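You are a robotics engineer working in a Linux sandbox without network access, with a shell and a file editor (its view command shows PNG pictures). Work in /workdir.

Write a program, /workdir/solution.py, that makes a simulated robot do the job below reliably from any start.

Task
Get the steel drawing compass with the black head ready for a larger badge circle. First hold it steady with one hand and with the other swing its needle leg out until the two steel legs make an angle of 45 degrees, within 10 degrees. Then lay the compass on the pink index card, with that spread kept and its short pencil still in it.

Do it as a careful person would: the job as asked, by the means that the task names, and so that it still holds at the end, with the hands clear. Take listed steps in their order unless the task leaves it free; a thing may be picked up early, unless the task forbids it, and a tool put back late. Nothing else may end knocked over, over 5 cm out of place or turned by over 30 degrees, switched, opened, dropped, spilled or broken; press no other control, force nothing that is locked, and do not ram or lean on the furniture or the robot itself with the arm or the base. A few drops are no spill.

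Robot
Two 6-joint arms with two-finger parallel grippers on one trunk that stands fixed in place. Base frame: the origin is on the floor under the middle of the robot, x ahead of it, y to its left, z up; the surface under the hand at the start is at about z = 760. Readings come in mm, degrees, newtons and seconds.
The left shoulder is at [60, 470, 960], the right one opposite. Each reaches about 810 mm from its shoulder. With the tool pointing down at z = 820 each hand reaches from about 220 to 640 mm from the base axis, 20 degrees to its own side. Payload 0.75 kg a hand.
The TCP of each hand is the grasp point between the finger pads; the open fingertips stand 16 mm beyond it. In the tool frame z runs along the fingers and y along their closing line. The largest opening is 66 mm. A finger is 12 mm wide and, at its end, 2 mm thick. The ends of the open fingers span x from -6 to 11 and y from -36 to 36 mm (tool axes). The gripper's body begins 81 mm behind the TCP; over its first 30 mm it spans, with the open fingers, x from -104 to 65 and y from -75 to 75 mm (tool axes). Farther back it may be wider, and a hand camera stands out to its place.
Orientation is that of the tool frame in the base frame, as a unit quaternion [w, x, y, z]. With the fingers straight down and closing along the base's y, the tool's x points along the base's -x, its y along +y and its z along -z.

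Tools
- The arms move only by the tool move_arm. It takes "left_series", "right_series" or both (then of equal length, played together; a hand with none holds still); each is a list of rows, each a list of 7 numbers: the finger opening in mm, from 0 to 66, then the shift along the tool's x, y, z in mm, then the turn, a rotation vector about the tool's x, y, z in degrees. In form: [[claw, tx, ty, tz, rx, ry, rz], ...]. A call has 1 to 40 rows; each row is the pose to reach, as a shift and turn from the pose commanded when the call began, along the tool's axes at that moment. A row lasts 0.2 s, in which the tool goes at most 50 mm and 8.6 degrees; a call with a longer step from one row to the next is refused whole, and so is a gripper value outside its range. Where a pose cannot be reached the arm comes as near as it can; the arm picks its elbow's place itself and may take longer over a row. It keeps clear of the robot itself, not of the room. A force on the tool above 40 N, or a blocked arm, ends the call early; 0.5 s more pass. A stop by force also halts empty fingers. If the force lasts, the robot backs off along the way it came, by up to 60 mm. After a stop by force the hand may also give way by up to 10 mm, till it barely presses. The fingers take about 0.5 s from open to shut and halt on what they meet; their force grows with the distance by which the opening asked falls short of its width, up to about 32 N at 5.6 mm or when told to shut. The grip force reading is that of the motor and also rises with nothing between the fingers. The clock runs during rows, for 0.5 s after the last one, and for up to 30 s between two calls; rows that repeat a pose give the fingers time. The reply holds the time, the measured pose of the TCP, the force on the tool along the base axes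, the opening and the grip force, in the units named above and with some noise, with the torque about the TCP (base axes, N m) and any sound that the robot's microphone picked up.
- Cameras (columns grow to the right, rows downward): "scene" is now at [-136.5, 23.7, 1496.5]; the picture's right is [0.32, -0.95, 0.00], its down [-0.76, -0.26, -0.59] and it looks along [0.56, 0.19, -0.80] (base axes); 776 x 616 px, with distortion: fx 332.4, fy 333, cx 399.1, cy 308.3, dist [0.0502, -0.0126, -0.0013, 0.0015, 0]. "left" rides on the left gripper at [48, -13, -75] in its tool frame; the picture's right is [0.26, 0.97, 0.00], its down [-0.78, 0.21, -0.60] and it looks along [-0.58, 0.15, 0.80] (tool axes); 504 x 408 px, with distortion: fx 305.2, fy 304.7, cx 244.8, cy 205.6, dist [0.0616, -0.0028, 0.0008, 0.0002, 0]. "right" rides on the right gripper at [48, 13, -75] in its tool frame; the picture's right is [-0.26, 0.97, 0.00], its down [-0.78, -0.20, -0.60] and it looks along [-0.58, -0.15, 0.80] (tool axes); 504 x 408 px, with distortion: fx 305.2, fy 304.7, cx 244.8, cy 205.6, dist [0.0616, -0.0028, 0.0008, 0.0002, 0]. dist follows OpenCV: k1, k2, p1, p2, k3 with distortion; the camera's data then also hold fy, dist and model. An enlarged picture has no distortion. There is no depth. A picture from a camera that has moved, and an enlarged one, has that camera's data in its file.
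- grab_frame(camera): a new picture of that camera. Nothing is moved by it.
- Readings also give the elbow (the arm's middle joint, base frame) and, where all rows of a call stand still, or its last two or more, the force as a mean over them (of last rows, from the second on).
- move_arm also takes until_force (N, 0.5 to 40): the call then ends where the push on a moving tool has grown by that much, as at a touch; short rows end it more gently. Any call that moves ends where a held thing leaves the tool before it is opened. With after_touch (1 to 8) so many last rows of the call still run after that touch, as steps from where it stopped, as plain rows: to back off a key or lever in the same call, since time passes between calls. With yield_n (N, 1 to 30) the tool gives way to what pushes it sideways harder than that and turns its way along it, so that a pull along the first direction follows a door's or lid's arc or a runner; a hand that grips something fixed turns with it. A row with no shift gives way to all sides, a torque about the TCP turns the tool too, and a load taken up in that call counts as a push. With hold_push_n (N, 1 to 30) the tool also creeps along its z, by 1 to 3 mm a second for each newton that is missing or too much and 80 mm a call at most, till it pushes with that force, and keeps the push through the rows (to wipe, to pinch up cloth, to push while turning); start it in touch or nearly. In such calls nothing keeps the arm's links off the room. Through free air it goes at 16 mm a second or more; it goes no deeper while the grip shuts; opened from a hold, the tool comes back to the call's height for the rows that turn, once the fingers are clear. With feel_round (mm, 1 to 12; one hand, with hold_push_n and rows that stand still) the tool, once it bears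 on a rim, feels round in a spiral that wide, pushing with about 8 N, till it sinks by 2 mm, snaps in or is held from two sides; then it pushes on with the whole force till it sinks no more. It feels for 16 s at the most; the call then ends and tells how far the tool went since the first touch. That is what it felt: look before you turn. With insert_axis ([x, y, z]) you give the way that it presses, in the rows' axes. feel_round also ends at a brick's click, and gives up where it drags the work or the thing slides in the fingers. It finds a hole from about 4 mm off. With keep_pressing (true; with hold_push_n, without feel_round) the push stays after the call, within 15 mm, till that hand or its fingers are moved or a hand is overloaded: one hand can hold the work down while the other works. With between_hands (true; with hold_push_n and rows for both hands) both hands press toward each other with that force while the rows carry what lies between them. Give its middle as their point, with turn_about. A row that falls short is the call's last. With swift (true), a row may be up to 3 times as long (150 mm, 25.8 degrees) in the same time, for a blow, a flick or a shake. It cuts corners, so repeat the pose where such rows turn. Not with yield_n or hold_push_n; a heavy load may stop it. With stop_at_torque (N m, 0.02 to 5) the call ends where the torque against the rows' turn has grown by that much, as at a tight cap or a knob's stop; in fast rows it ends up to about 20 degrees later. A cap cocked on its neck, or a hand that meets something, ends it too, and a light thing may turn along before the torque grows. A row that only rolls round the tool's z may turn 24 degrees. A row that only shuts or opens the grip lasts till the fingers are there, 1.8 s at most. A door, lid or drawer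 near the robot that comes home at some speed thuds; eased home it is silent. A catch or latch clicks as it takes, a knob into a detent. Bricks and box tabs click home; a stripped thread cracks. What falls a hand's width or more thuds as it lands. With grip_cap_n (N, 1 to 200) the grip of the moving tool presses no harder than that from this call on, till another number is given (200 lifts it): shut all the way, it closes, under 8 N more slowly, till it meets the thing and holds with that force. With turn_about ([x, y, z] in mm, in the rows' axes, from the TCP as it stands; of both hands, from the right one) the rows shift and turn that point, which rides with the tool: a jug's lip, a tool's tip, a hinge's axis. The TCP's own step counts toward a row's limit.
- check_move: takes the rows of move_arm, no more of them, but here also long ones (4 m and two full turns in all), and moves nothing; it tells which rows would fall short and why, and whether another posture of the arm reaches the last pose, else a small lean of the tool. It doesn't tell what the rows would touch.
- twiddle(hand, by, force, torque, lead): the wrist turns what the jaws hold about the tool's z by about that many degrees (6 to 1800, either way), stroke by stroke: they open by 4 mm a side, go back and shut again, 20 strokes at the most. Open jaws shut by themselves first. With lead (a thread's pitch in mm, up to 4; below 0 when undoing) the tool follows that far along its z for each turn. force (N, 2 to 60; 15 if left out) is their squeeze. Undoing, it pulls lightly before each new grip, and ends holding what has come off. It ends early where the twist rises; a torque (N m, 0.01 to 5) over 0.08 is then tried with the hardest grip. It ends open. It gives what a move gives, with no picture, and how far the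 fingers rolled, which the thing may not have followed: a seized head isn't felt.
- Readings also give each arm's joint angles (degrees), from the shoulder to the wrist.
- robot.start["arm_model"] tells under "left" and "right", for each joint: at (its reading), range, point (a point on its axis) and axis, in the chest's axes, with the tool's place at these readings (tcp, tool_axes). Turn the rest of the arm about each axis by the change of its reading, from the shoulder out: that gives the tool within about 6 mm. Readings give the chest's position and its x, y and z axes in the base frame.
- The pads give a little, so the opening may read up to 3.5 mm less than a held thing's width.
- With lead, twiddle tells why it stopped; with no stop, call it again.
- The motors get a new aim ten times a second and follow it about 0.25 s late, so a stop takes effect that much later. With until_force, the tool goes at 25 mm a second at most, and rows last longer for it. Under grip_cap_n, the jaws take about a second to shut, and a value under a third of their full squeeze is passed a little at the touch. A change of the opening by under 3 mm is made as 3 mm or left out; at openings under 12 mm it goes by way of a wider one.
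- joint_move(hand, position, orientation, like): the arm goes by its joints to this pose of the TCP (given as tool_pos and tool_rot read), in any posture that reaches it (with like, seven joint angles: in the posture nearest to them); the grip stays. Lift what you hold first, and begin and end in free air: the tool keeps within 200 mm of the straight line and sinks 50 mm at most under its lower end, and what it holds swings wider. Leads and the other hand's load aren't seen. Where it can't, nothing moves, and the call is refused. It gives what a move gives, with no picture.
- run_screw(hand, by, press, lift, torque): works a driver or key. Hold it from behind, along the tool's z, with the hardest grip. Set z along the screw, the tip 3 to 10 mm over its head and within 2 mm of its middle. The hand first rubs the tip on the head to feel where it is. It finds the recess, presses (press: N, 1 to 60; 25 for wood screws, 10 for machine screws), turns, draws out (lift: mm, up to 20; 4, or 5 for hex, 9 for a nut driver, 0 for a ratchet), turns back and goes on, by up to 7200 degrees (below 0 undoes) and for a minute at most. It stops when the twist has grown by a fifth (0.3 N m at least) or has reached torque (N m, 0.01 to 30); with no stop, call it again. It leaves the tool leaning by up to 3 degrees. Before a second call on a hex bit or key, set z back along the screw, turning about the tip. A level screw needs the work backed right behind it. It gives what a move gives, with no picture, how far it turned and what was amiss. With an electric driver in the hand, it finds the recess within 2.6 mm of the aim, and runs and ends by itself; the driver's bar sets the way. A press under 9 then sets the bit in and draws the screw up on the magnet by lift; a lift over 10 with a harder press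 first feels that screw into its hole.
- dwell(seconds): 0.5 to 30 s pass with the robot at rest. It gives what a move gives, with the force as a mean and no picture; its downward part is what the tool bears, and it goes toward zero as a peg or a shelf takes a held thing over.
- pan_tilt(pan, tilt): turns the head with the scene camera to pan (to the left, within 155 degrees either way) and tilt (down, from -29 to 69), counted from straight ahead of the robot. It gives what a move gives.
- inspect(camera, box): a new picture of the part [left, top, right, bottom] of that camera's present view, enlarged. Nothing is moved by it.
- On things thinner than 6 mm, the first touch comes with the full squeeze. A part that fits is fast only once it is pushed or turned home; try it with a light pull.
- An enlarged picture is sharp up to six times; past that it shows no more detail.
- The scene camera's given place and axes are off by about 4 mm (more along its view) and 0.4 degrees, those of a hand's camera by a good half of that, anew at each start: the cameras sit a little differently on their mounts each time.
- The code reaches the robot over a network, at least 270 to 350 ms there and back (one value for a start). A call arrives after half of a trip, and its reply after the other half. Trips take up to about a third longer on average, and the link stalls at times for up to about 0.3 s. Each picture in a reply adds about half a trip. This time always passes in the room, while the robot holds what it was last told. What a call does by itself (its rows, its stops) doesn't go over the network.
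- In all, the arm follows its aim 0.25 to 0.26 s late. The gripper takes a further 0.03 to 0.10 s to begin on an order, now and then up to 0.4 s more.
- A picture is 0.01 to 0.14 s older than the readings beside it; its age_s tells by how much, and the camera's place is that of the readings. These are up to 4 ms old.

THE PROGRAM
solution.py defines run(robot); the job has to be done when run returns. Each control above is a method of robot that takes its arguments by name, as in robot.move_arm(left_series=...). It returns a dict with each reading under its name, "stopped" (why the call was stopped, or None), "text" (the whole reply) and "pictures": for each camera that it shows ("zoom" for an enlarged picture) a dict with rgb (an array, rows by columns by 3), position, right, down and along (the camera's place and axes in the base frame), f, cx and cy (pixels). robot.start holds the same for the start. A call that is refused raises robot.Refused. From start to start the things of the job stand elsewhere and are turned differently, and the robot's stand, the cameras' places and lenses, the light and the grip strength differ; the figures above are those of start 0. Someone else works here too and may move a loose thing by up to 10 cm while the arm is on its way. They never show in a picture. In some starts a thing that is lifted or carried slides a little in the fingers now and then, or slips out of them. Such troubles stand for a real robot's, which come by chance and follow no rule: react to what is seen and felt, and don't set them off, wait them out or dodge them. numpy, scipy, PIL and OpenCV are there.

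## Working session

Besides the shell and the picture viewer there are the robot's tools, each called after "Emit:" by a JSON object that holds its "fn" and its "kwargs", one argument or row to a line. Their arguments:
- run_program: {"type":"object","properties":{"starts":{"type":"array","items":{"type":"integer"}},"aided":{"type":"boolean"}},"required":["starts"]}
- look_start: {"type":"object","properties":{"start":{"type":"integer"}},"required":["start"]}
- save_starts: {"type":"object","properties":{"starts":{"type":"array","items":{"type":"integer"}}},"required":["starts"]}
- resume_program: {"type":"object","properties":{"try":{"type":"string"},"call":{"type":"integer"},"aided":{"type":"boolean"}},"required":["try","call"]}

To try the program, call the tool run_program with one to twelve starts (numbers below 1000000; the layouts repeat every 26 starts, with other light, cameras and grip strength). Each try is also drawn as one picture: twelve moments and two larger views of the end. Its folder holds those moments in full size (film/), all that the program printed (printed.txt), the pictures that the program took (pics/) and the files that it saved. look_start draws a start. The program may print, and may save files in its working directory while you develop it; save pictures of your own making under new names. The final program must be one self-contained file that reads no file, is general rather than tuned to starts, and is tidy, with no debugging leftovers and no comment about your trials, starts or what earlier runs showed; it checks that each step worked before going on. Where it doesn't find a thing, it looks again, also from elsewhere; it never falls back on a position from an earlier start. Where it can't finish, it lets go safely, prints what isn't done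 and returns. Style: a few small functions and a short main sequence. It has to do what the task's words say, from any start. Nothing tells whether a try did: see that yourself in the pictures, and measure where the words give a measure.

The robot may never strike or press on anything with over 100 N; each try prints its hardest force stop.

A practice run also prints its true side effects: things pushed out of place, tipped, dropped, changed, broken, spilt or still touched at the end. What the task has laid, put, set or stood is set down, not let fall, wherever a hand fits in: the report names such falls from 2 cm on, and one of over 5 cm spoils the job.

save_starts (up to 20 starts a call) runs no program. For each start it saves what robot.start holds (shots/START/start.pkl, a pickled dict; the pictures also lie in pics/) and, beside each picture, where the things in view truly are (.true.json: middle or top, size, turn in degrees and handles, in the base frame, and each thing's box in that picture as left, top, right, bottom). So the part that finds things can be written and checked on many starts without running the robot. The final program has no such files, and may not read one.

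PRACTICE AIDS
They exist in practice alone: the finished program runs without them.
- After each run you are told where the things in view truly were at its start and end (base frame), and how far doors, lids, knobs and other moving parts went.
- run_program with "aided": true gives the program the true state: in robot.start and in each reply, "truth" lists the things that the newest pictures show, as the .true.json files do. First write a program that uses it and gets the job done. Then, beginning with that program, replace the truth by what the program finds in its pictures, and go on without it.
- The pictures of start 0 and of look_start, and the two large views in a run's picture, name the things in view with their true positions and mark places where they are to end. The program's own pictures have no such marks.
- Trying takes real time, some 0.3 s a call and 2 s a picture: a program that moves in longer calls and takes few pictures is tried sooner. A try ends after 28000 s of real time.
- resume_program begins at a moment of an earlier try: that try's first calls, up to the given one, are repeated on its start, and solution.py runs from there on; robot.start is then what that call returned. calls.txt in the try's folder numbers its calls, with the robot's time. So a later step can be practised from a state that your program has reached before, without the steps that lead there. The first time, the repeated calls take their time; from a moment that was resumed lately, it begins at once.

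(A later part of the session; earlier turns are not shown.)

Emit:
{"fn": "run_program", "kwargs": {
  "starts": [32,58,30,36,38,40]
}}

```text
start 32: the program ran to its end; ended at 241 s after 152 calls; force stops 0; side effects: none; picture: runs/015_start32/film.png
truly, at the start (base frame, mm): drawing compass middle [534.0, 685.0, 765.0], turned -45.0 degrees; index card middle [679.0, 430.0, 761.0], turned -136.0 degrees; compass head middle [495.0, 679.0, 765.0], turned to 11.8 degrees (shut 0.0, open 48.0); short pencil middle [552.0, 685.0, 766.0], turned 30.0 degrees
truly, at the end (base frame, mm): drawing compass middle [678.0, 422.0, 767.0], turned -58.0 degrees; compass needle leg middle [664.0, 455.0, 766.0], turned to 46.1 degrees (shut 6.0, open 90.0); index card middle [676.0, 432.0, 761.0], turned -137.0 degrees; compass head middle [639.0, 425.0, 768.0], turned to 23.1 degrees (shut 0.0, open 48.0); short pencil middle [696.0, 417.0, 768.0], turned 17.0 degrees; compass clamp nut middle [714.0, 414.0, 768.0], turned to 0.0 degrees (shut 0.0, open 180.0)
truly, parts that move: compass head turns from 0 (shut) to 48 (open) degrees: 11.8 at the start, 11.8 to 23.1 on the way, 23.1 at the end; compass needle leg turns from 6 (shut) to 90 (open) degrees: 23.6 at the start, 23.6 to 46.1 on the way, 46.1 at the end; compass clamp nut turns from 0 (shut) to 180 (open) degrees: 0 at the start, 0 to 0 on the way, 0 at the end; left table drawer slides from 0 (shut) to 300 (open) mm: 0 at the start, 0 to 0 on the way, 0 at the end; right table drawer slides from 0 (shut) to 300 (open) mm: 0 at the start, 0 to 0 on the way, 0 at the end
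Done: the compass lies on the card, spread to 44 degrees.

start 58: the program ran to its end; ended at 237 s after 151 calls; force stops 0; side effects: none; picture: runs/015_start58/film.png
truly, at the start (base frame, mm): drawing compass middle [534.0, 685.0, 765.0], turned -45.0 degrees; index card middle [679.0, 430.0, 761.0], turned -136.0 degrees; compass head middle [495.0, 679.0, 765.0], turned to 11.8 degrees (shut 0.0, open 48.0); short pencil middle [552.0, 685.0, 766.0], turned 30.0 degrees
truly, at the end (base frame, mm): drawing compass middle [680.0, 422.0, 767.0], turned -59.0 degrees; compass needle leg middle [666.0, 455.0, 766.0], turned to 45.3 degrees (shut 6.0, open 90.0); index card middle [679.0, 430.0, 761.0], turned -136.0 degrees; compass head middle [640.0, 426.0, 768.0], turned to 22.7 degrees (shut 0.0, open 48.0); short pencil middle [697.0, 417.0, 768.0], turned 17.0 degrees; compass clamp nut middle [715.0, 414.0, 768.0], turned to -0.0 degrees (shut 0.0, open 180.0)
truly, parts that move: compass head turns from 0 (shut) to 48 (open) degrees: 11.8 at the start, 11.7 to 22.7 on the way, 22.7 at the end; compass needle leg turns from 6 (shut) to 90 (open) degrees: 23.6 at the start, 23.4 to 45.3 on the way, 45.3 at the end; compass clamp nut turns from 0 (shut) to 180 (open) degrees: 0 at the start, 0 to 0 on the way, -0 at the end; left table drawer slides from 0 (shut) to 300 (open) mm: 0 at the start, 0 to 0 on the way, 0 at the end; right table drawer slides from 0 (shut) to 300 (open) mm: 0 at the start, 0 to 0 on the way, 0 at the end
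Done: the compass lies on the card, spread to 45 degrees.

start 30: the program ran to its end; ended at 179 s after 112 calls; force stops 0; side effects: none; picture: runs/015_start30/film.png
truly, at the start (base frame, mm): drawing compass middle [412.0, 7.0, 765.0], turned -90.0 degrees; compass needle leg middle [419.0, 27.0, 764.0], turned to 23.6 degrees (shut 6.0, open 90.0); index card middle [419.0, -183.0, 761.0], turned -121.0 degrees; compass clamp nut middle [438.0, -19.0, 766.0], turned to 0.0 degrees (shut 0.0, open 180.0); short pencil middle [424.0, -6.0, 766.0], turned -15.0 degrees; compass head middle [380.0, 30.0, 765.0], turned to 11.8 degrees (shut 0.0, open 48.0); large paper disc middle [525.0, -335.0, 760.0], its own corners [[497.0, -307.0, 760.0], [497.0, -363.0, 760.0], [553.0, -363.0, 760.0], [554.0, -307.0, 760.0]], 100% lying open; steel ruler middle [611.0, -116.0, 760.0], turned -90.0 degrees; medium paper disc middle [520.0, -425.0, 760.0], its own corners [[493.0, -412.0, 760.0], [507.0, -452.0, 760.0], [547.0, -438.0, 760.0], [533.0, -398.0, 760.0]], 100% lying open; large paper disc middle [645.0, -350.0, 760.0], its own corners [[612.0, -327.0, 760.0], [622.0, -382.0, 760.0], [677.0, -373.0, 760.0], [668.0, -317.0, 760.0]], 100% lying open; drawing sheet middle [588.0, 268.0, 760.0], its own corners [[487.0, 419.0, 760.0], [479.0, 122.0, 760.0], [689.0, 117.0, 760.0], [697.0, 414.0, 760.0]], 100% lying open; small paper disc middle [515.0, -497.0, 760.0], its own corners [[495.0, -495.0, 760.0], [513.0, -517.0, 760.0], [535.0, -499.0, 760.0], [517.0, -477.0, 760.0]], 100% lying open; glue cap middle [770.0, -180.0, 838.0], turned -90.0 degrees; glue stick middle [770.0, -180.0, 803.0], turned -90.0 degrees; pen cap middle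 [740.0, -86.0, 765.0], turned 2.0 degrees
truly, at the end (base frame, mm): drawing compass middle [425.0, -185.0, 767.0], turned -30.0 degrees; compass needle leg middle [396.0, -162.0, 765.0], turned to 46.5 degrees (shut 6.0, open 90.0); index card middle [419.0, -185.0, 761.0], turned -121.0 degrees; medium paper disc middle [520.0, -425.0, 760.0], its own corners [[493.0, -412.0, 760.0], [507.0, -452.0, 760.0], [547.0, -438.0, 760.0], [533.0, -398.0, 760.0]], 100% lying open; large paper disc middle [525.0, -335.0, 760.0], its own corners [[497.0, -307.0, 760.0], [497.0, -363.0, 760.0], [553.0, -363.0, 760.0], [554.0, -307.0, 760.0]], 100% lying open; compass head middle [388.0, -201.0, 768.0], turned to 23.2 degrees (shut 0.0, open 48.0); small paper disc middle [515.0, -497.0, 760.0], its own corners [[495.0, -495.0, 760.0], [513.0, -517.0, 760.0], [535.0, -499.0, 760.0], [517.0, -477.0, 760.0]], 100% lying open; short pencil middle [442.0, -181.0, 768.0], turned 46.0 degrees; compass clamp nut middle [459.0, -175.0, 768.0], turned to 0.0 degrees (shut 0.0, open 180.0); paper offcut middle [540.0, 550.0, 760.0], its own corners [[513.0, 579.0, 760.0], [545.0, 511.0, 760.0], [567.0, 521.0, 760.0], [535.0, 589.0, 760.0]], 100% lying open; drawing sheet middle [588.0, 268.0, 760.0], its own corners [[487.0, 419.0, 760.0], [479.0, 122.0, 760.0], [689.0, 117.0, 760.0], [697.0, 414.0, 760.0]], 100% lying open; ribbon middle [545.0, -573.0, 761.0], its own corners [[487.0, -560.0, 760.0], [489.0, -581.0, 760.0], [602.0, -584.0, 760.0], [600.0, -563.0, 760.0]], 100% lying open; large paper disc middle [645.0, -350.0, 760.0], its own corners [[612.0, -327.0, 760.0], [622.0, -382.0, 760.0], [677.0, -373.0, 760.0], [668.0, -317.0, 760.0]], 100% lying open; safety pin middle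 [635.0, -470.0, 761.0], turned -55.0 degrees; ribbon middle [550.0, -625.0, 761.0], its own corners [[494.0, -609.0, 760.0], [495.0, -630.0, 760.0], [606.0, -641.0, 760.0], [606.0, -619.0, 760.0]], 100% lying open; round badge card middle [675.0, -550.0, 761.0], turned -90.0 degrees
truly, parts that move: compass needle leg turns from 6 (shut) to 90 (open) degrees: 23.6 at the start, 23.6 to 47.3 on the way, 46.5 at the end; compass clamp nut turns from 0 (shut) to 180 (open) degrees: 0 at the start, 0 to 0 on the way, 0 at the end; compass head turns from 0 (shut) to 48 (open) degrees: 11.8 at the start, 11.8 to 23.6 on the way, 23.2 at the end
Setback: the right hand stopped short: stopped in row 23 (right hand): the held thing left the tool; the commanded pose is now the measured one
Done: the compass lies on the card, spread to 46 degrees.

start 36: the program ran to its end; ended at 297 s after 202 calls; force stops 2, the hardest at 46 N; side effects: none; picture: runs/015_start36/film.png
truly, at the start (base frame, mm): drawing compass middle [412.0, 57.0, 765.0], turned -90.0 degrees; compass needle leg middle [419.0, 77.0, 764.0], turned to 23.6 degrees (shut 6.0, open 90.0); index card middle [421.0, -122.0, 761.0], turned -86.0 degrees; compass head middle [380.0, 80.0, 765.0], turned to 11.8 degrees (shut 0.0, open 48.0); large paper disc middle [525.0, -285.0, 760.0], its own corners [[497.0, -257.0, 760.0], [497.0, -313.0, 760.0], [553.0, -313.0, 760.0], [554.0, -257.0, 760.0]], 100% lying open; short pencil middle [424.0, 44.0, 766.0], turned -15.0 degrees; steel ruler middle [611.0, -66.0, 760.0], turned -90.0 degrees; medium paper disc middle [520.0, -375.0, 760.0], its own corners [[493.0, -362.0, 760.0], [507.0, -402.0, 760.0], [547.0, -388.0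, 760.0], [533.0, -348.0, 760.0]], 100% lying open; large paper disc middle [645.0, -300.0, 760.0], its own corners [[612.0, -277.0, 760.0], [622.0, -332.0, 760.0], [677.0, -323.0, 760.0], [668.0, -267.0, 760.0]], 100% lying open; small paper disc middle [515.0, -447.0, 760.0], its own corners [[495.0, -445.0, 760.0], [513.0, -467.0, 760.0], [535.0, -449.0, 760.0], [517.0, -427.0, 760.0]], 100% lying open; glue cap middle [770.0, -130.0, 838.0], turned -90.0 degrees; drawing sheet middle [588.0, 318.0, 760.0], its own corners [[487.0, 469.0, 760.0], [479.0, 172.0, 760.0], [689.0, 167.0, 760.0], [697.0, 464.0, 760.0]], 100% lying open; glue stick middle [770.0, -130.0, 803.0], turned -90.0 degrees; pen cap middle [740.0, -36.0, 765.0], turned 2.0 degrees; glue stick knob middle [770.0, -130.0, 765.0], turned to -0.0 degrees (shut 0.0, open 180.0); pen cap middle [764.0, -40.0, 765.0], turned -3.0 degrees
truly, at the end (base frame, mm): drawing compass middle [413.0, -124.0, 767.0], turned -163.0 degrees; compass needle leg middle [448.0, -119.0, 766.0], turned to 46.4 degrees (shut 6.0, open 90.0); index card middle [425.0, -124.0, 761.0], turned -86.0 degrees; medium paper disc middle [520.0, -375.0, 760.0], its own corners [[493.0, -362.0, 760.0], [507.0, -402.0, 760.0], [547.0, -388.0, 760.0], [533.0, -348.0, 760.0]], 100% lying open; small paper disc middle [515.0, -447.0, 760.0], its own corners [[495.0, -445.0, 760.0], [513.0, -467.0, 760.0], [535.0, -449.0, 760.0], [517.0, -427.0, 760.0]], 100% lying open; large paper disc middle [525.0, -285.0, 760.0], its own corners [[497.0, -257.0, 760.0], [497.0, -313.0, 760.0], [553.0, -313.0, 760.0], [554.0, -257.0, 760.0]], 100% lying open; ribbon middle [545.0, -523.0, 761.0], its own corners [[487.0, -510.0, 760.0], [489.0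, -531.0, 760.0], [602.0, -534.0, 760.0], [600.0, -513.0, 760.0]], 100% lying open; drawing sheet middle [588.0, 318.0, 760.0], its own corners [[487.0, 469.0, 760.0], [479.0, 172.0, 760.0], [689.0, 167.0, 760.0], [697.0, 464.0, 760.0]], 100% lying open; compass clamp nut middle [396.0, -156.0, 768.0], turned to 0.0 degrees (shut 0.0, open 180.0); short pencil middle [403.0, -139.0, 768.0], turned -88.0 degrees; ribbon middle [550.0, -575.0, 761.0], its own corners [[494.0, -559.0, 760.0], [495.0, -580.0, 760.0], [606.0, -591.0, 760.0], [606.0, -569.0, 760.0]], 100% lying open; safety pin middle [635.0, -420.0, 761.0], turned -55.0 degrees; paper offcut middle [540.0, 600.0, 760.0], its own corners [[513.0, 629.0, 760.0], [545.0, 561.0, 760.0], [567.0, 571.0, 760.0], [535.0, 639.0, 760.0]], 100% lying open; large paper disc middle [645.0, -300.0, 760.0], its own corners [[612.0, -277.0, 760.0], [622.0, -332.0, 760.0], [677.0, -323.0, 760.0], [668.0, -267.0, 760.0]], 100% lying open; ribbon middle [556.0, -627.0, 761.0], its own corners [[501.0, -607.0, 760.0], [500.0, -628.0, 761.0], [611.0, -646.0, 760.0], [612.0, -625.0, 760.0]], 100% lying open; compass head middle [426.0, -86.0, 768.0], turned to 23.2 degrees (shut 0.0, open 48.0)
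truly, parts that move: compass needle leg turns from 6 (shut) to 90 (open) degrees: 23.6 at the start, 23.6 to 46.4 on the way, 46.4 at the end; compass head turns from 0 (shut) to 48 (open) degrees: 11.8 at the start, 11.8 to 23.2 on the way, 23.2 at the end; glue stick knob turns from 0 (shut) to 180 (open) degrees: -0 at the start, -0 to -0 on the way, -0 at the end; compass clamp nut turns from 0 (shut) to 180 (open) degrees: 0 at the start, 0 to 0 on the way, 0 at the end
Setback: the left hand stopped short: stopped in row 1 (left hand): the force on the tool passed its limit at 42 N (the readings are from after the stop); the commanded pose is now the measured one
Setback: the left hand stopped short: stopped in row 1 (left hand): the force on the tool passed its limit at 46 N (the readings are from after the stop); the commanded pose is now the measured one
Done: the compass lies on the card, spread to 43 degrees.

start 38: the program ran to its end; ended at 118 s after 80 calls; force stops 0; side effects: none; picture: runs/015_start38/film.png
truly, at the start (base frame, mm): drawing compass middle [412.0, 57.0, 765.0], turned -90.0 degrees; compass needle leg middle [419.0, 77.0, 764.0], turned to 23.6 degrees (shut 6.0, open 90.0); index card middle [333.0, -170.0, 761.0], turned -45.0 degrees; compass clamp nut middle [438.0, 31.0, 766.0], turned to 0.0 degrees (shut 0.0, open 180.0); short pencil middle [424.0, 44.0, 766.0], turned -15.0 degrees; drawing sheet middle [588.0, 318.0, 760.0], its own corners [[487.0, 469.0, 760.0], [479.0, 172.0, 760.0], [689.0, 167.0, 760.0], [697.0, 464.0, 760.0]], 100% lying open; large paper disc middle [525.0, -285.0, 760.0], its own corners [[497.0, -257.0, 760.0], [497.0, -313.0, 760.0], [553.0, -313.0, 760.0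], [554.0, -257.0, 760.0]], 100% lying open; compass head middle [380.0, 80.0, 765.0], turned to 11.8 degrees (shut 0.0, open 48.0); steel ruler middle [611.0, -66.0, 760.0], turned -90.0 degrees; medium paper disc middle [520.0, -375.0, 760.0], its own corners [[493.0, -362.0, 760.0], [507.0, -402.0, 760.0], [547.0, -388.0, 760.0], [533.0, -348.0, 760.0]], 100% lying open; large paper disc middle [645.0, -300.0, 760.0], its own corners [[612.0, -277.0, 760.0], [622.0, -332.0, 760.0], [677.0, -323.0, 760.0], [668.0, -267.0, 760.0]], 100% lying open; long pencil middle [735.0, 300.0, 764.0], turned -86.0 degrees; small paper disc middle [515.0, -447.0, 760.0], its own corners [[495.0, -445.0, 760.0], [513.0, -467.0, 760.0], [535.0, -449.0, 760.0], [517.0, -427.0, 760.0]], 100% lying open; glue cap middle [770.0, -130.0, 838.0], turned -90.0 degrees; glue stick middle [770.0, -130.0, 803.0], turned -90.0 degrees; pen cap middle [740.0, -36.0, 765.0], turned 2.0 degrees
truly, at the end (base frame, mm): drawing compass middle [321.0, -174.0, 767.0], turned -139.0 degrees; compass needle leg middle [352.0, -155.0, 766.0], turned to 46.5 degrees (shut 6.0, open 90.0); index card middle [332.0, -171.0, 761.0], turned -45.0 degrees; medium paper disc middle [520.0, -375.0, 760.0], its own corners [[493.0, -362.0, 760.0], [507.0, -402.0, 760.0], [547.0, -388.0, 760.0], [533.0, -348.0, 760.0]], 100% lying open; small paper disc middle [515.0, -447.0, 760.0], its own corners [[495.0, -445.0, 760.0], [513.0, -467.0, 760.0], [535.0, -449.0, 760.0], [517.0, -427.0, 760.0]], 100% lying open; compass clamp nut middle [319.0, -210.0, 768.0], turned to 0.0 degrees (shut 0.0, open 180.0); large paper disc middle [525.0, -285.0, 760.0], its own corners [[497.0, -257.0, 760.0], [497.0, -313.0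, 760.0], [553.0, -313.0, 760.0], [554.0, -257.0, 760.0]], 100% lying open; short pencil middle [319.0, -192.0, 768.0], turned -64.0 degrees; ribbon middle [545.0, -523.0, 761.0], its own corners [[487.0, -510.0, 760.0], [489.0, -531.0, 760.0], [602.0, -534.0, 760.0], [600.0, -513.0, 760.0]], 100% lying open; drawing sheet middle [588.0, 318.0, 760.0], its own corners [[487.0, 469.0, 760.0], [479.0, 172.0, 760.0], [689.0, 167.0, 760.0], [697.0, 464.0, 760.0]], 100% lying open; ribbon middle [550.0, -575.0, 761.0], its own corners [[494.0, -559.0, 760.0], [495.0, -580.0, 760.0], [606.0, -591.0, 760.0], [606.0, -569.0, 760.0]], 100% lying open; compass head middle [318.0, -134.0, 768.0], turned to 23.2 degrees (shut 0.0, open 48.0); safety pin middle [635.0, -420.0, 761.0], turned -55.0 degrees; paper offcut middle [540.0, 600.0, 760.0], its own corners [[513.0, 629.0, 760.0], [545.0, 561.0, 760.0], [567.0, 571.0, 760.0], [535.0, 639.0, 760.0]], 100% lying open; large paper disc middle [645.0, -300.0, 760.0], its own corners [[612.0, -277.0, 760.0], [622.0, -332.0, 760.0], [677.0, -323.0, 760.0], [668.0, -267.0, 760.0]], 100% lying open; ribbon middle [556.0, -627.0, 761.0], its own corners [[501.0, -607.0, 760.0], [500.0, -628.0, 761.0], [611.0, -646.0, 760.0], [612.0, -625.0, 760.0]], 100% lying open
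truly, parts that move: compass needle leg turns from 6 (shut) to 90 (open) degrees: 23.6 at the start, 23.6 to 46.5 on the way, 46.5 at the end; compass clamp nut turns from 0 (shut) to 180 (open) degrees: 0 at the start, 0 to 0 on the way, 0 at the end; compass head turns from 0 (shut) to 48 (open) degrees: 11.8 at the start, 11.8 to 23.2 on the way, 23.2 at the end; glue stick knob turns from 0 (shut) to 180 (open) degrees: -0 at the start, -0 to -0 on the way, -0 at the end
Done: the compass lies on the card, spread to 45 degrees.

start 40: the program ran to its end; ended at 278 s after 175 calls; force stops 2, the hardest at 40 N; side effects: none; picture: runs/015_start40/film.png
truly, at the start (base frame, mm): drawing compass middle [412.0, 57.0, 765.0], turned -90.0 degrees; compass needle leg middle [419.0, 77.0, 764.0], turned to 23.6 degrees (shut 6.0, open 90.0); index card middle [454.0, -85.0, 761.0], turned -105.0 degrees; drawing sheet middle [588.0, 318.0, 760.0], its own corners [[487.0, 469.0, 760.0], [479.0, 172.0, 760.0], [689.0, 167.0, 760.0], [697.0, 464.0, 760.0]], 100% lying open; compass head middle [380.0, 80.0, 765.0], turned to 11.8 degrees (shut 0.0, open 48.0); short pencil middle [424.0, 44.0, 766.0], turned -15.0 degrees; steel ruler middle [611.0, -66.0, 760.0], turned -90.0 degrees; large paper disc middle [525.0, -285.0, 760.0], its own corners [[497.0, -257.0, 760.0], [497.0, -313.0, 760.0], [553.0, -313.0, 760.0], [554.0, -257.0, 760.0]], 100% lying open; long pencil middle [735.0, 300.0, 764.0], turned -86.0 degrees; paper offcut middle [540.0, 600.0, 760.0], its own corners [[513.0, 629.0, 760.0], [545.0, 561.0, 760.0], [567.0, 571.0, 760.0], [535.0, 639.0, 760.0]], 100% lying open; medium paper disc middle [520.0, -375.0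, 760.0], its own corners [[493.0, -362.0, 760.0], [507.0, -402.0, 760.0], [547.0, -388.0, 760.0], [533.0, -348.0, 760.0]], 100% lying open; eraser middle [745.0, 460.0, 766.0], turned -104.0 degrees; paper offcut middle [635.0, 585.0, 760.0], its own corners [[647.0, 615.0, 760.0], [603.0, 578.0, 760.0], [623.0, 554.0, 760.0], [667.0, 592.0, 760.0]], 100% lying open; sketch pen middle [737.0, 21.0, 765.0], turned 2.0 degrees; large paper disc middle [645.0, -300.0, 760.0], its own corners [[612.0, -277.0, 760.0], [622.0, -332.0, 760.0], [677.0, -323.0, 760.0], [668.0, -267.0, 760.0]], 100% lying open
truly, at the end (base frame, mm): drawing compass middle [429.0, -82.0, 767.0], turned -176.0 degrees; compass needle leg middle [466.0, -84.0, 766.0], turned to 48.9 degrees (shut 6.0, open 90.0); index card middle [454.0, -85.0, 761.0], turned -105.0 degrees; medium paper disc middle [520.0, -375.0, 760.0], its own corners [[493.0, -362.0, 760.0], [507.0, -402.0, 760.0], [547.0, -388.0, 760.0], [533.0, -348.0, 760.0]], 100% lying open; small paper disc middle [515.0, -447.0, 760.0], its own corners [[495.0, -445.0, 760.0], [513.0, -467.0, 760.0], [535.0, -449.0, 760.0], [517.0, -427.0, 760.0]], 100% lying open; large paper disc middle [525.0, -285.0, 760.0], its own corners [[497.0, -257.0, 760.0], [497.0, -313.0, 760.0], [553.0, -313.0, 760.0], [554.0, -257.0, 760.0]], 100% lying open; ribbon middle [545.0, -523.0, 761.0], its own corners [[487.0, -510.0, 760.0], [489.0, -531.0, 760.0], [602.0, -534.0, 760.0], [600.0, -513.0, 760.0]], 100% lying open; drawing sheet middle [588.0, 318.0, 760.0], its own corners [[487.0, 469.0, 760.0], [479.0, 172.0, 760.0], [689.0, 167.0, 760.0], [697.0, 464.0, 760.0]], 100% lying open; ribbon middle [550.0, -575.0, 761.0], its own corners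 [[494.0, -559.0, 760.0], [495.0, -580.0, 760.0], [606.0, -591.0, 760.0], [606.0, -569.0, 760.0]], 100% lying open; safety pin middle [635.0, -420.0, 761.0], turned -55.0 degrees; paper offcut middle [540.0, 600.0, 760.0], its own corners [[513.0, 629.0, 760.0], [545.0, 561.0, 760.0], [567.0, 571.0, 760.0], [535.0, 639.0, 760.0]], 100% lying open; compass clamp nut middle [405.0, -110.0, 768.0], turned to 0.0 degrees (shut 0.0, open 180.0); large paper disc middle [645.0, -300.0, 760.0], its own corners [[612.0, -277.0, 760.0], [622.0, -332.0, 760.0], [677.0, -323.0, 760.0], [668.0, -267.0, 760.0]], 100% lying open; short pencil middle [416.0, -95.0, 768.0], turned -100.0 degrees; ribbon middle [556.0, -627.0, 761.0], its own corners [[501.0, -607.0, 760.0], [500.0, -628.0, 761.0], [611.0, -646.0, 760.0], [612.0, -625.0, 760.0]], 100% lying open; round badge card middle [675.0, -500.0, 761.0], turned -90.0 degrees
truly, parts that move: compass needle leg turns from 6 (shut) to 90 (open) degrees: 23.6 at the start, 23.6 to 48.9 on the way, 48.9 at the end; compass head turns from 0 (shut) to 48 (open) degrees: 11.8 at the start, 11.8 to 24.4 on the way, 24.4 at the end; compass clamp nut turns from 0 (shut) to 180 (open) degrees: 0 at the start, 0 to 0 on the way, 0 at the end; glue stick knob turns from 0 (shut) to 180 (open) degrees: -0 at the start, -0 to -0 on the way, -0 at the end
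Setback: the left hand stopped short: stopped in row 1 (left hand): the force on the tool passed its limit at 40 N (the readings are from after the stop); the commanded pose is now the measured one
Setback: the left hand stopped short: stopped in row 1 (left hand): the force on the tool passed its limit at 40 N (the readings are from after the stop); the commanded pose is now the measured one
Done: the compass lies on the card, spread to 44 degrees.
```

```bash
cd /workdir; cat main.py | head -420
```

```text
"""Spread the steel drawing compass with two hands, then lay it on the pink index card.

One hand holds the compass by its head a little above the desk. The other lowers a finger between
the legs and swings the needle leg out by closing its gripper. Units: mm and degrees, base frame.
"""
from collections import namedtuple
from itertools import product

import cv2
import numpy as np
from numpy.linalg import norm
from scipy.ndimage import gaussian_filter1d
from scipy.spatial.transform import Rotation

UP = np.array([0.0, 0.0, 1.0])
DESK_Z = 760.0
TARGET_SPREAD = 45.0
HOVER, CARRY = 80.0, 30.0
HOLD_LEAN = 30.0
HEAD_OPENING = 30.0
SEAT = np.array([3.8, 0.0, 13.0])  # the hinge in the tool frame when the fingers leave the legs free to swing
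CARD_HALF = np.array([63.5, 38.0])
SEARCH_AREA = np.array([500.0, 0.0, DESK_Z]), (380, 900)
REST_PLACES = (380.0, 385.0, 980.0), (300.0, 150.0, 980.0)
ATTEMPTS = 8

# The compass lies in its own x-y plane: hinge at the origin, legs along x, needle leg towards y.
# A part is a tapered bar from (x, y, half width) to (x, y, half width), round unless it has a
# half height. Its side tells which leg it swings with.
Part = namedtuple("Part", "side start end half_height capped", defaults=(0.0, False))
DRAWN_SPREAD = 20.0
PARTS = {
    "needle leg": Part(1, (10, 4.2, 2.3), (66, 13.9, 1.8)),
    "needle": Part(1, (66, 13.9, 1.8), (76, 15.7, 1.1)),
    "pencil leg": Part(-1, (10, -4.7, 2.4), (55, -12.7, 2.3)),
    "pencil": Part(-1, (15.7, -23.8, 4), (64, -20.6, 4), capped=True),
    "nut": Part(-1, (67.5, -27, 5.3), (67.8, -30.4, 5.2)),
    "head": Part(0, (-3.5, 0, 7.8), (9, 0, 8), 4.0),
    "shoulder": Part(0, (-9.5, 0, 3.4), (-3.5, 0, 7.8), 4.0),
    "stem": Part(0, (-25.5, 0, 1.7), (-12, 0, 1.7), capped=True),
}
EXTREMES = [(0, -27, 0), (0, -3, 8), (1, 81, 16), (-1, 86, -20), (-1, 67, -32), (-1, 14, -27)]
PUSH_POINT = (1, 56.7, 12.2)
MIDDLE = np.array([28.0, -7.0, 0.0])
PIVOT_HEIGHT = 5.0

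# The robot: link lengths, two edges of a shut finger and the gripper's corners (tool frame).
UPPER_ARM, FOREARM, HAND = 306.0, 300.0, 200.0
FINGER_EDGES = np.array([[[-2.7, 0.5, 16], [-13.4, 3.4, -14]], [[6.7, 3, 16], [12.9, 15.8, -14]]])
GRIPPER_CORNERS = np.array([(-104, -20, -92), (-104, 20, -92), *product((-22, 5), (-48, 48), (-20,))])
PLATFORM_X, PLATFORM_Z = 200.0, 835.0


class Setback(Exception):
    """A step did not work; the hands are cleared and the desk is looked at again."""


# ---------------------------------------------------------------- geometry

def turn(degrees):
    return cv2.Rodrigues(np.radians(np.asarray(degrees, float)))[0]


def turn_of(axes):
    return Rotation.from_matrix(axes).as_rotvec(degrees=True)


def unit(vectors):
    return vectors / norm(vectors, axis=-1, keepdims=True)


def wrap(angle):
    return (angle + 180) % 360 - 180


def bearing(vector):
    return np.degrees(np.arctan2(vector[1], vector[0]))


def swung(side, x, y, spread):
    """A point of the drawn compass at another spread."""
    return turn(UP * side * (spread - DRAWN_SPREAD) / 2) @ [x, y, 0]


class Pose(namedtuple("Pose", "position yaw lean")):
    """A hand that points down, its camera side towards yaw, leaning back from there by lean."""

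    @property
    def axes(self):
        return turn(UP * self.yaw) @ turn([0, -self.lean, 0]) * [1, -1, -1]

    def raised(self, height):
        return self._replace(position=self.position + height * UP)


class Compass(namedtuple("Compass", "pivot axes spread")):
    @property
    def heading(self):
        return bearing(self.axes[:, 0])

    @property
    def middle(self):
        return self.pivot + self.axes @ MIDDLE

    @property
    def needle_side(self):
        return np.sign(self.axes[2, 2])

    def placed(self, pivot, heading):
        """The same compass lying level at another place."""
        return Compass(np.asarray(pivot, float), turn(UP * heading) * [1, self.needle_side, self.needle_side],
                       self.spread)

    def is_spread(self, within):
        return abs(self.spread - TARGET_SPREAD) <= within

    def span_on(self, card):
        """Least and greatest coordinates of the compass along the card's sides."""
        points = np.array([self.pivot + self.axes @ swung(*point, self.spread) for point in EXTREMES])
        points = ((points - card.centre) @ turn(UP * card.yaw))[:, :2]
        return points.min(axis=0), points.max(axis=0)

    def overhang(self, card):
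        return (np.abs(self.span_on(card)) - CARD_HALF).max()


class Grasp(namedtuple("Grasp", "twist lean seat")):
    """The hand's yaw from the compass's heading, its lean, and the hinge's place in the tool frame."""

    def pose_for(self, compass):
        pose = Pose(None, compass.heading + self.twist, self.lean)
        return pose._replace(position=compass.pivot - pose.axes @ self.seat)


Card = namedtuple("Card", "centre yaw")
Desk = namedtuple("Desk", "compass card free_spots")


# ---------------------------------------------------------------- pictures

def project(picture, points):
    offset = points - picture["position"]
    depth = np.maximum(offset @ picture["along"], 1.0)
    x, y = offset @ picture["right"] / depth, offset @ picture["down"] / depth
    k1, k2, p1, p2, k3 = picture.get("dist", np.zeros(5))
    r = np.minimum(x * x + y * y, 3.0)
    bulge = 1 + r * (k1 + r * (k2 + r * k3))
    u = x * bulge + 2 * p1 * x * y + p2 * (r + 2 * x * x)
    v = y * bulge + 2 * p2 * x * y + p1 * (r + 2 * y * y)
    return np.stack([picture["cx"] + picture["f"] * u, picture["cy"] + picture.get("fy", picture["f"]) * v], -1)


def sample(picture, image, points):
    pixels = project(picture, points).astype(np.float32)
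    return cv2.remap(image, pixels, None, cv2.INTER_LINEAR, borderValue=np.nan)


def top_view(picture, image, centre, half, scale):
    """The image on a level grid round centre, and that grid."""
    x, y = (np.arange(-(h // scale), h // scale + 1) * scale for h in half)
    grid = centre + np.stack(np.broadcast_arrays(x, y[:, None], 0.0), -1)
    return np.nan_to_num(sample(picture, image, grid)), grid


def channels(picture):
    return cv2.split(cv2.GaussianBlur(picture["rgb"].astype(np.float32), (0, 0), 0.7))


def warmth(picture):
    """High on wood and card, low on steel, black plastic and the fingers; and the red channel."""
    red, green, blue = channels(picture)
    return red - np.minimum(green, blue), red


def tint(picture):
    """Warmth without the shadows."""
    warm, red = warmth(picture)
    return np.maximum(warm, 0) / (red + 20)


def pink_or_wood(picture):
    """1 where the picture is pink, -1 where it shows wood, 0 elsewhere."""
    red, green, blue = channels(picture)
    reddish = (red - green > 0.14 * red) & (red - green > 12)
    bluish = blue - green > -0.08 * (red - green)
    return np.float32(reddish & bluish & (green > 0.48 * red) & (blue < red)) - (reddish & ~bluish)


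def best_matches(view, grid, stencils, count=1, penalty=0.0):
    """Yield the grid point, stencil index and score of the best matches that lie apart."""
    best, which = np.full(view.shape, -np.inf), np.zeros(view.shape, int)
    for index, stencil in enumerate(stencils):
        score = cv2.filter2D(view, -1, stencil, borderType=cv2.BORDER_CONSTANT) - penalty
        which[score > best] = index
        best = np.maximum(best, score)
    for _ in range(count):
        cell = np.unravel_index(best.argmax(), best.shape)
        yield grid[cell], which[cell], best[cell]
        best[norm(grid - grid[cell], axis=-1) < 50] = -np.inf


def silhouette(polygons, scale):
    size = int(90 / scale)
    mask = np.zeros((2 * size + 1, 2 * size + 1), np.uint8)
    for corners in polygons:
        cv2.fillConvexPoly(mask, np.int32((corners[:, :2] / scale + size) * 16), 255, cv2.LINE_AA, 4)
    return mask.astype(np.float32) / 255


def find_edges(picture, image, points, normals, reach):
    """Along each normal: the offset of the image's sharpest rise, its height, and whether it is in view."""
    offsets = np.arange(-reach - 1.0, reach + 1.01, 0.2)
    profiles = sample(picture, image, points[:, None] + offsets[:, None] * normals[:, None])
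    in_view = np.isfinite(profiles[:, np.abs(offsets) < 0.9]).all(axis=1)
    rises = gaussian_filter1d(np.nan_to_num(profiles[:, 6:] - profiles[:, :-6]), 1.0, axis=1)
    offsets = offsets[3:-3]
    best = np.argmax(rises * np.exp(-0.35 * (offsets / reach) ** 2), axis=1)
    peak = np.maximum(rises, 1e-6) ** 2 * (np.abs(offsets - offsets[best, None]) < 0.7)
    return peak @ offsets / peak.sum(axis=1), rises[np.arange(len(best)), best], in_view


def robust_step(slopes, offsets, weights, drift, sigmas, scale):
    """A least-squares step that discounts outliers and keeps the drift from the first guess small."""
    step = np.zeros(len(sigmas))
    for _ in range(4):
        weighted = slopes.T * weights / (1 + ((offsets - slopes @ step) / scale) ** 2) / 0.6 ** 2
        step = np.linalg.solve(weighted @ slopes + np.diag(sigmas ** -2), weighted @ offsets - drift / sigmas ** 2)
    return step


def camera_shift(picture, position, axes, opening):
    """How far a hand camera sits from its given place, told by the fingers' outline; None if unclear."""
    warm, red = warmth(picture)
    background = np.maximum(warm / np.percentile(warm, 75) - 0.15, red / np.percentile(red, 75) - 0.65)
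    background = np.clip(background / 0.35, 0, 1).astype(np.float32)
    points, normals = [], []
    for side in (1, -1):
        edges = position + (FINGER_EDGES + [0, opening / 2, 0]) * [1, side, 1] @ axes.T
        for tip, root in edges:
            normal = unit(np.cross(root - tip, tip - picture["position"]))
            points += list(np.linspace(tip, root, 15)[1:])
            normals += [normal * np.sign(normal @ (tip + root - 2 * edges.mean(axis=(0, 1))))] * 14
    points, normals, shift = np.array(points), np.array(normals), np.zeros(3)
    for reach in (7, 5, 3, 2, 1, 1):
        offsets, rises, in_view = find_edges(picture, background, points + shift, normals, reach)
        weights = np.clip(2 * rises, 0, 1) ** 2 * in_view
        shift += robust_step(normals, offsets, weights, shift, np.full(3, 3.0), reach / 3)
    return -axes.T @ shift if np.mean((weights > 0.25) & (np.abs(offsets) < 0.5)) > 0.7 else None


# ---------------------------------------------------------------- the compass and the card in pictures

def bars(compass):
    """Yield each part's name, shape, two ends and the direction across it."""
    for name, part in PARTS.items():
        start, end = (compass.pivot + compass.axes @ swung(part.side, x, y, compass.spread)
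                      for x, y, _ in (part.start, part.end))
        yield name, part, start, end, np.cross(compass.axes[:, 2], unit(end - start))


def outline(compass, eye):
    """Points on the compass's outline as seen from eye, their outward normals and their parts' names."""
    up, points, normals, names = compass.axes[:, 2], [], [], []
    for name, part, start, end, across in bars(compass):
        share = np.linspace(0.1, 0.9, 3 + int(norm(end - start) / 3))[:, None]
        core, flare = start + share * (end - start), part.end[2] - part.start[2]
        width = part.start[2] + share * flare
        boxy = part.half_height > 0
        edges = [(core + boxy * width * out, end - start + flare * out, out, width * (not boxy), part.half_height)
                 for out in (across, -across)]
        if part.capped:
            rim = start + np.linspace(-0.4, 0.4, 4)[:, None] * part.start[2] * across
            edges.append((rim, across, start - end, 0, 0.9 * part.start[2]))
        for line, tangent, outward, radius, height in edges:
            normal = unit(np.cross(tangent, line - eye))
            normal *= np.sign(normal @ outward)[:, None]
            points += list(line + radius * normal + height * np.sign(normal @ up)[:, None] * up)
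            normals += list(normal)
            names += [name] * len(line)
    return np.array(points), np.array(normals), np.array(names)


def compass_stencil(compass, scale):
    shape = silhouette([np.array([start + part.start[2] * across, end + part.end[2] * across,
                                  end - part.end[2] * across, start - part.start[2] * across]) - compass.middle
                        for _, part, start, end, across in bars(compass)], scale)
    shape = cv2.GaussianBlur(shape / shape.sum(), (0, 0), 0.8 / scale)
    return shape - cv2.GaussianBlur(shape, (0, 0), 6 / scale)


def match_compass(picture, shapes, centre, half, scale, count=1):
    """The likeliest places of any of the shapes, as thin colourless things, with their middle near centre."""
    view, grid = top_view(picture, tint(picture), centre, np.add(half, 70), scale)
    disc = cv2.getStructuringElement(cv2.MORPH_ELLIPSE, (int(12 / scale) * 2 + 1,) * 2)
    ground = cv2.morphologyEx(view, cv2.MORPH_CLOSE, disc)
    too_far = (np.abs(grid - centre)[..., :2] > half).any(axis=-1)
    stencils = (compass_stencil(shape, scale) for shape in shapes)
    matches = best_matches((ground - view) / np.maximum(ground, 0.15), grid, stencils, count, too_far)
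    return [shapes[index]._replace(pivot=point - shapes[index].axes @ MIDDLE) for point, index, _ in matches]


def fit_compass(picture, guess, height_doubt):
    """Pull the guess onto the picture's edges. Also gives the share of each part's outline that fits."""
    image, compass = tint(picture), guess
    sigmas = np.array([20, 20, height_doubt, 3, 3, 20, 20, 0.5])
    glare = 0.0  # how much wider the bright parts look than they are
    for reach in (3, 3, 2.4, 2, 1.4, 1.4, 1, 1, 1, 1):
        points, normals, names = outline(compass, picture["position"])
        sides = np.array([PARTS[name].side for name in names])
        points += glare * np.abs(sides)[:, None] * normals
        offsets, rises, in_view = find_edges(picture, image, points, normals, reach)
        if in_view.sum() < 30:
            return guess, dict.fromkeys(PARTS, 0.0)
        ground = np.percentile(np.nan_to_num(sample(picture, image, (points + 3 * normals)[None, in_view])), 70)
        weights = np.clip(rises / (0.35 * max(ground, 0.1)), 0, 1) ** 2 * in_view
        levers = np.radians(np.cross(points - compass.pivot, normals))
        slopes = np.column_stack([normals, levers, levers @ compass.axes[:, 2] * sides / 2, np.abs(sides)])
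        drift = np.r_[compass.pivot - guess.pivot, turn_of(compass.axes @ guess.axes.T),
                      compass.spread - guess.spread, glare]
        step = robust_step(slopes, offsets, weights, drift, sigmas, reach / 2.5)
        compass = Compass(compass.pivot + step[:3], turn(step[3:6]) @ compass.axes, compass.spread + step[6])
        glare += step[7]
    fits = (weights > 0.25) & (np.abs(offsets) < 0.7)
    return compass, {name: fits[names == name].sum() / max(in_view[names == name].sum(), 4) for name in PARTS}


def find_compass(picture, guess, within, spread_within=0, height_doubt=5):
    """The compass, with its pencil, near the guess; None if the picture does not show it there."""
    shapes = [Compass(guess.pivot, turn(UP * yaw) @ guess.axes, guess.spread + change)
              for yaw in range(-20, 21, 4) for change in range(-spread_within, spread_within + 1, 4)]
    match, = match_compass(picture, shapes, guess.middle, (within, within), 1.0)
    compass, fits = fit_compass(picture, match, height_doubt)
    shares = [fits[name] for name in ("needle leg", "pencil leg", "pencil")]
    return compass if min(shares) > 0.3 and np.mean(shares) > 0.6 else None


def card_stencil(yaw, scale):
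    corners = np.array([(1, 1), (1, -1), (-1, -1), (-1, 1)])
    face, rimmed = (silhouette([corners * half @ turn(UP * yaw)[:2, :2].T], scale)
                    for half in (CARD_HALF - scale / 2, CARD_HALF + 10))
    return (2 * face - rimmed) / face.sum()


def find_card(picture, centre, half, least):
    """The card, as a pink oblong with wood round it, if it scores at least that much; else None."""
    colours, yaws = pink_or_wood(picture), np.arange(0, 180, 10)
    for scale in (3.0, 1.0):
        view, grid = top_view(picture, colours, centre, np.add(half, 90), scale)
        remoteness = norm(grid - centre, axis=-1) * 1e-4
        (centre, index, score), = best_matches(view, grid, (card_stencil(yaw, scale) for yaw in yaws), 1, remoteness)
        card, half, yaws = Card(centre, yaws[index]), (10, 10), yaws[index] + np.arange(-9, 10, 1.5)
    pink = (top_view(picture, colours, centre, (90, 90), 1.0)[0] > 0) * np.maximum(card_stencil(card.yaw, 1.0), 0)
    return card if min(score, pink.sum()) >= least else None


def free_spots(picture, compass):
    """Places with bare desk all round, nearest to the compass first."""
    view, grid = top_view(picture, pink_or_wood(picture), compass.middle, (400, 400), 3.0)
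    distance = norm(grid - compass.middle, axis=-1)
    bare = cv2.medianBlur(np.uint8((view < 0) | (view == 0) & (distance < 65)), 3)
    roomy = 3.0 * cv2.distanceTransform(np.pad(bare, 1), cv2.DIST_L2, 5)[1:-1, 1:-1] > 65
    return sorted(grid[::7, ::7][roomy[::7, ::7]], key=lambda spot: norm(spot - compass.middle))


# ---------------------------------------------------------------- an arm

class Arm:
    """Moves one hand to measured poses despite joint friction, and keeps track of what it holds."""

    def __init__(self, robot, name):
        self.robot, self.name = robot, name
        self.side = 1 if name == "left" else -1
        self.shoulder = np.array([60.0, 470.0 * self.side, 960.0])
        self.lag = np.zeros((3, 6))  # how far each joint trails its aim when rising [1] and falling [-1]
        self.opening, self.camera_shift, self.desk_z = 66.0, np.zeros(3), DESK_Z
        self.load = self.grasp = self.origin = self.other = None
        self.read(robot.start)
        self.aim = self.joints
        self.calibrated(robot.start["pictures"][name])

    def read(self, reply):
        position = np.array(reply[self.name + "_tool_pos"], float)
        self.axes = Rotation.from_quat(np.roll(reply[self.name + "_tool_rot"], -1)).as_matrix()
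        self.pose = Pose(position, bearing(self.axes[:, 1]) + 90, np.degrees(np.arcsin(self.axes[2, 0])))
        self.joints = self.joints_at(position, self.axes)
        self.width, self.angles = reply[self.name + "_gripper_width"], reply[self.name + "_joint angles"]

    def joints_at(self, position, axes):
        wrist = position - HAND * axes[:, 2] - self.shoulder
        elbow = np.arccos(np.clip((wrist @ wrist - UPPER_ARM ** 2 - FOREARM ** 2) / (2 * UPPER_ARM * FOREARM), -1, 1))
        rise = np.arctan2(FOREARM * np.sin(elbow), UPPER_ARM + FOREARM * np.cos(elbow))
        waist, shoulder, elbow = bearing(wrist), np.degrees(np.arccos(unit(wrist)[2]) - rise), np.degrees(elbow)
        forearm = turn(UP * waist) @ turn([0, shoulder + elbow, 0])
        return np.r_[waist, shoulder, elbow, Rotation.from_matrix(forearm.T @ axes).as_euler("ZYZ", degrees=True)]

    def tool_at(self, joints):
        upper_arm = turn(UP * joints[0]) @ turn([0, joints[1], 0])
        forearm = upper_arm @ turn([0, joints[2], 0])
        axes = forearm @ Rotation.from_euler("ZYZ", joints[3:], degrees=True).as_matrix()
        return self.shoulder + (UPPER_ARM * upper_arm + FOREARM * forearm + HAND * axes)[:, 2], axes

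    def route(self, start, goal):
        """Poses from start to goal, on an arc round the shoulder."""
        ends = []
        for position, yaw, lean in (start, goal):
            offset = position - self.shoulder
            ends.append([norm(offset[:2]), offset[2], bearing(offset), yaw - bearing(offset), lean])
        change = np.subtract(ends[1], ends[0])
        change[2:] = wrap(change[2:])
        count = int(norm(change / [28, 28, 3, 6, 6])) + 1
        return [Pose(self.shoulder + turn(UP * waist) @ [radius, 0, height], waist + roll, lean)
                for radius, height, waist, roll, lean in np.linspace(ends[0], ends[0] + change, count + 1)[1:]]

    def slack(self, pose):
        """The least room, in mm or degrees, to the arm's reach, its wrist's stops and the robot's platform."""
        axes = pose.axes
        stretch = UPPER_ARM + FOREARM - 20 - norm(pose.position - HAND * axes[:, 2] - self.shoulder)
        corners = pose.position + GRIPPER_CORNERS @ axes.T
        room = min(stretch, np.maximum(corners[:, 0] - PLATFORM_X, corners[:, 2] - PLATFORM_Z).min())
        if room < 0:
```

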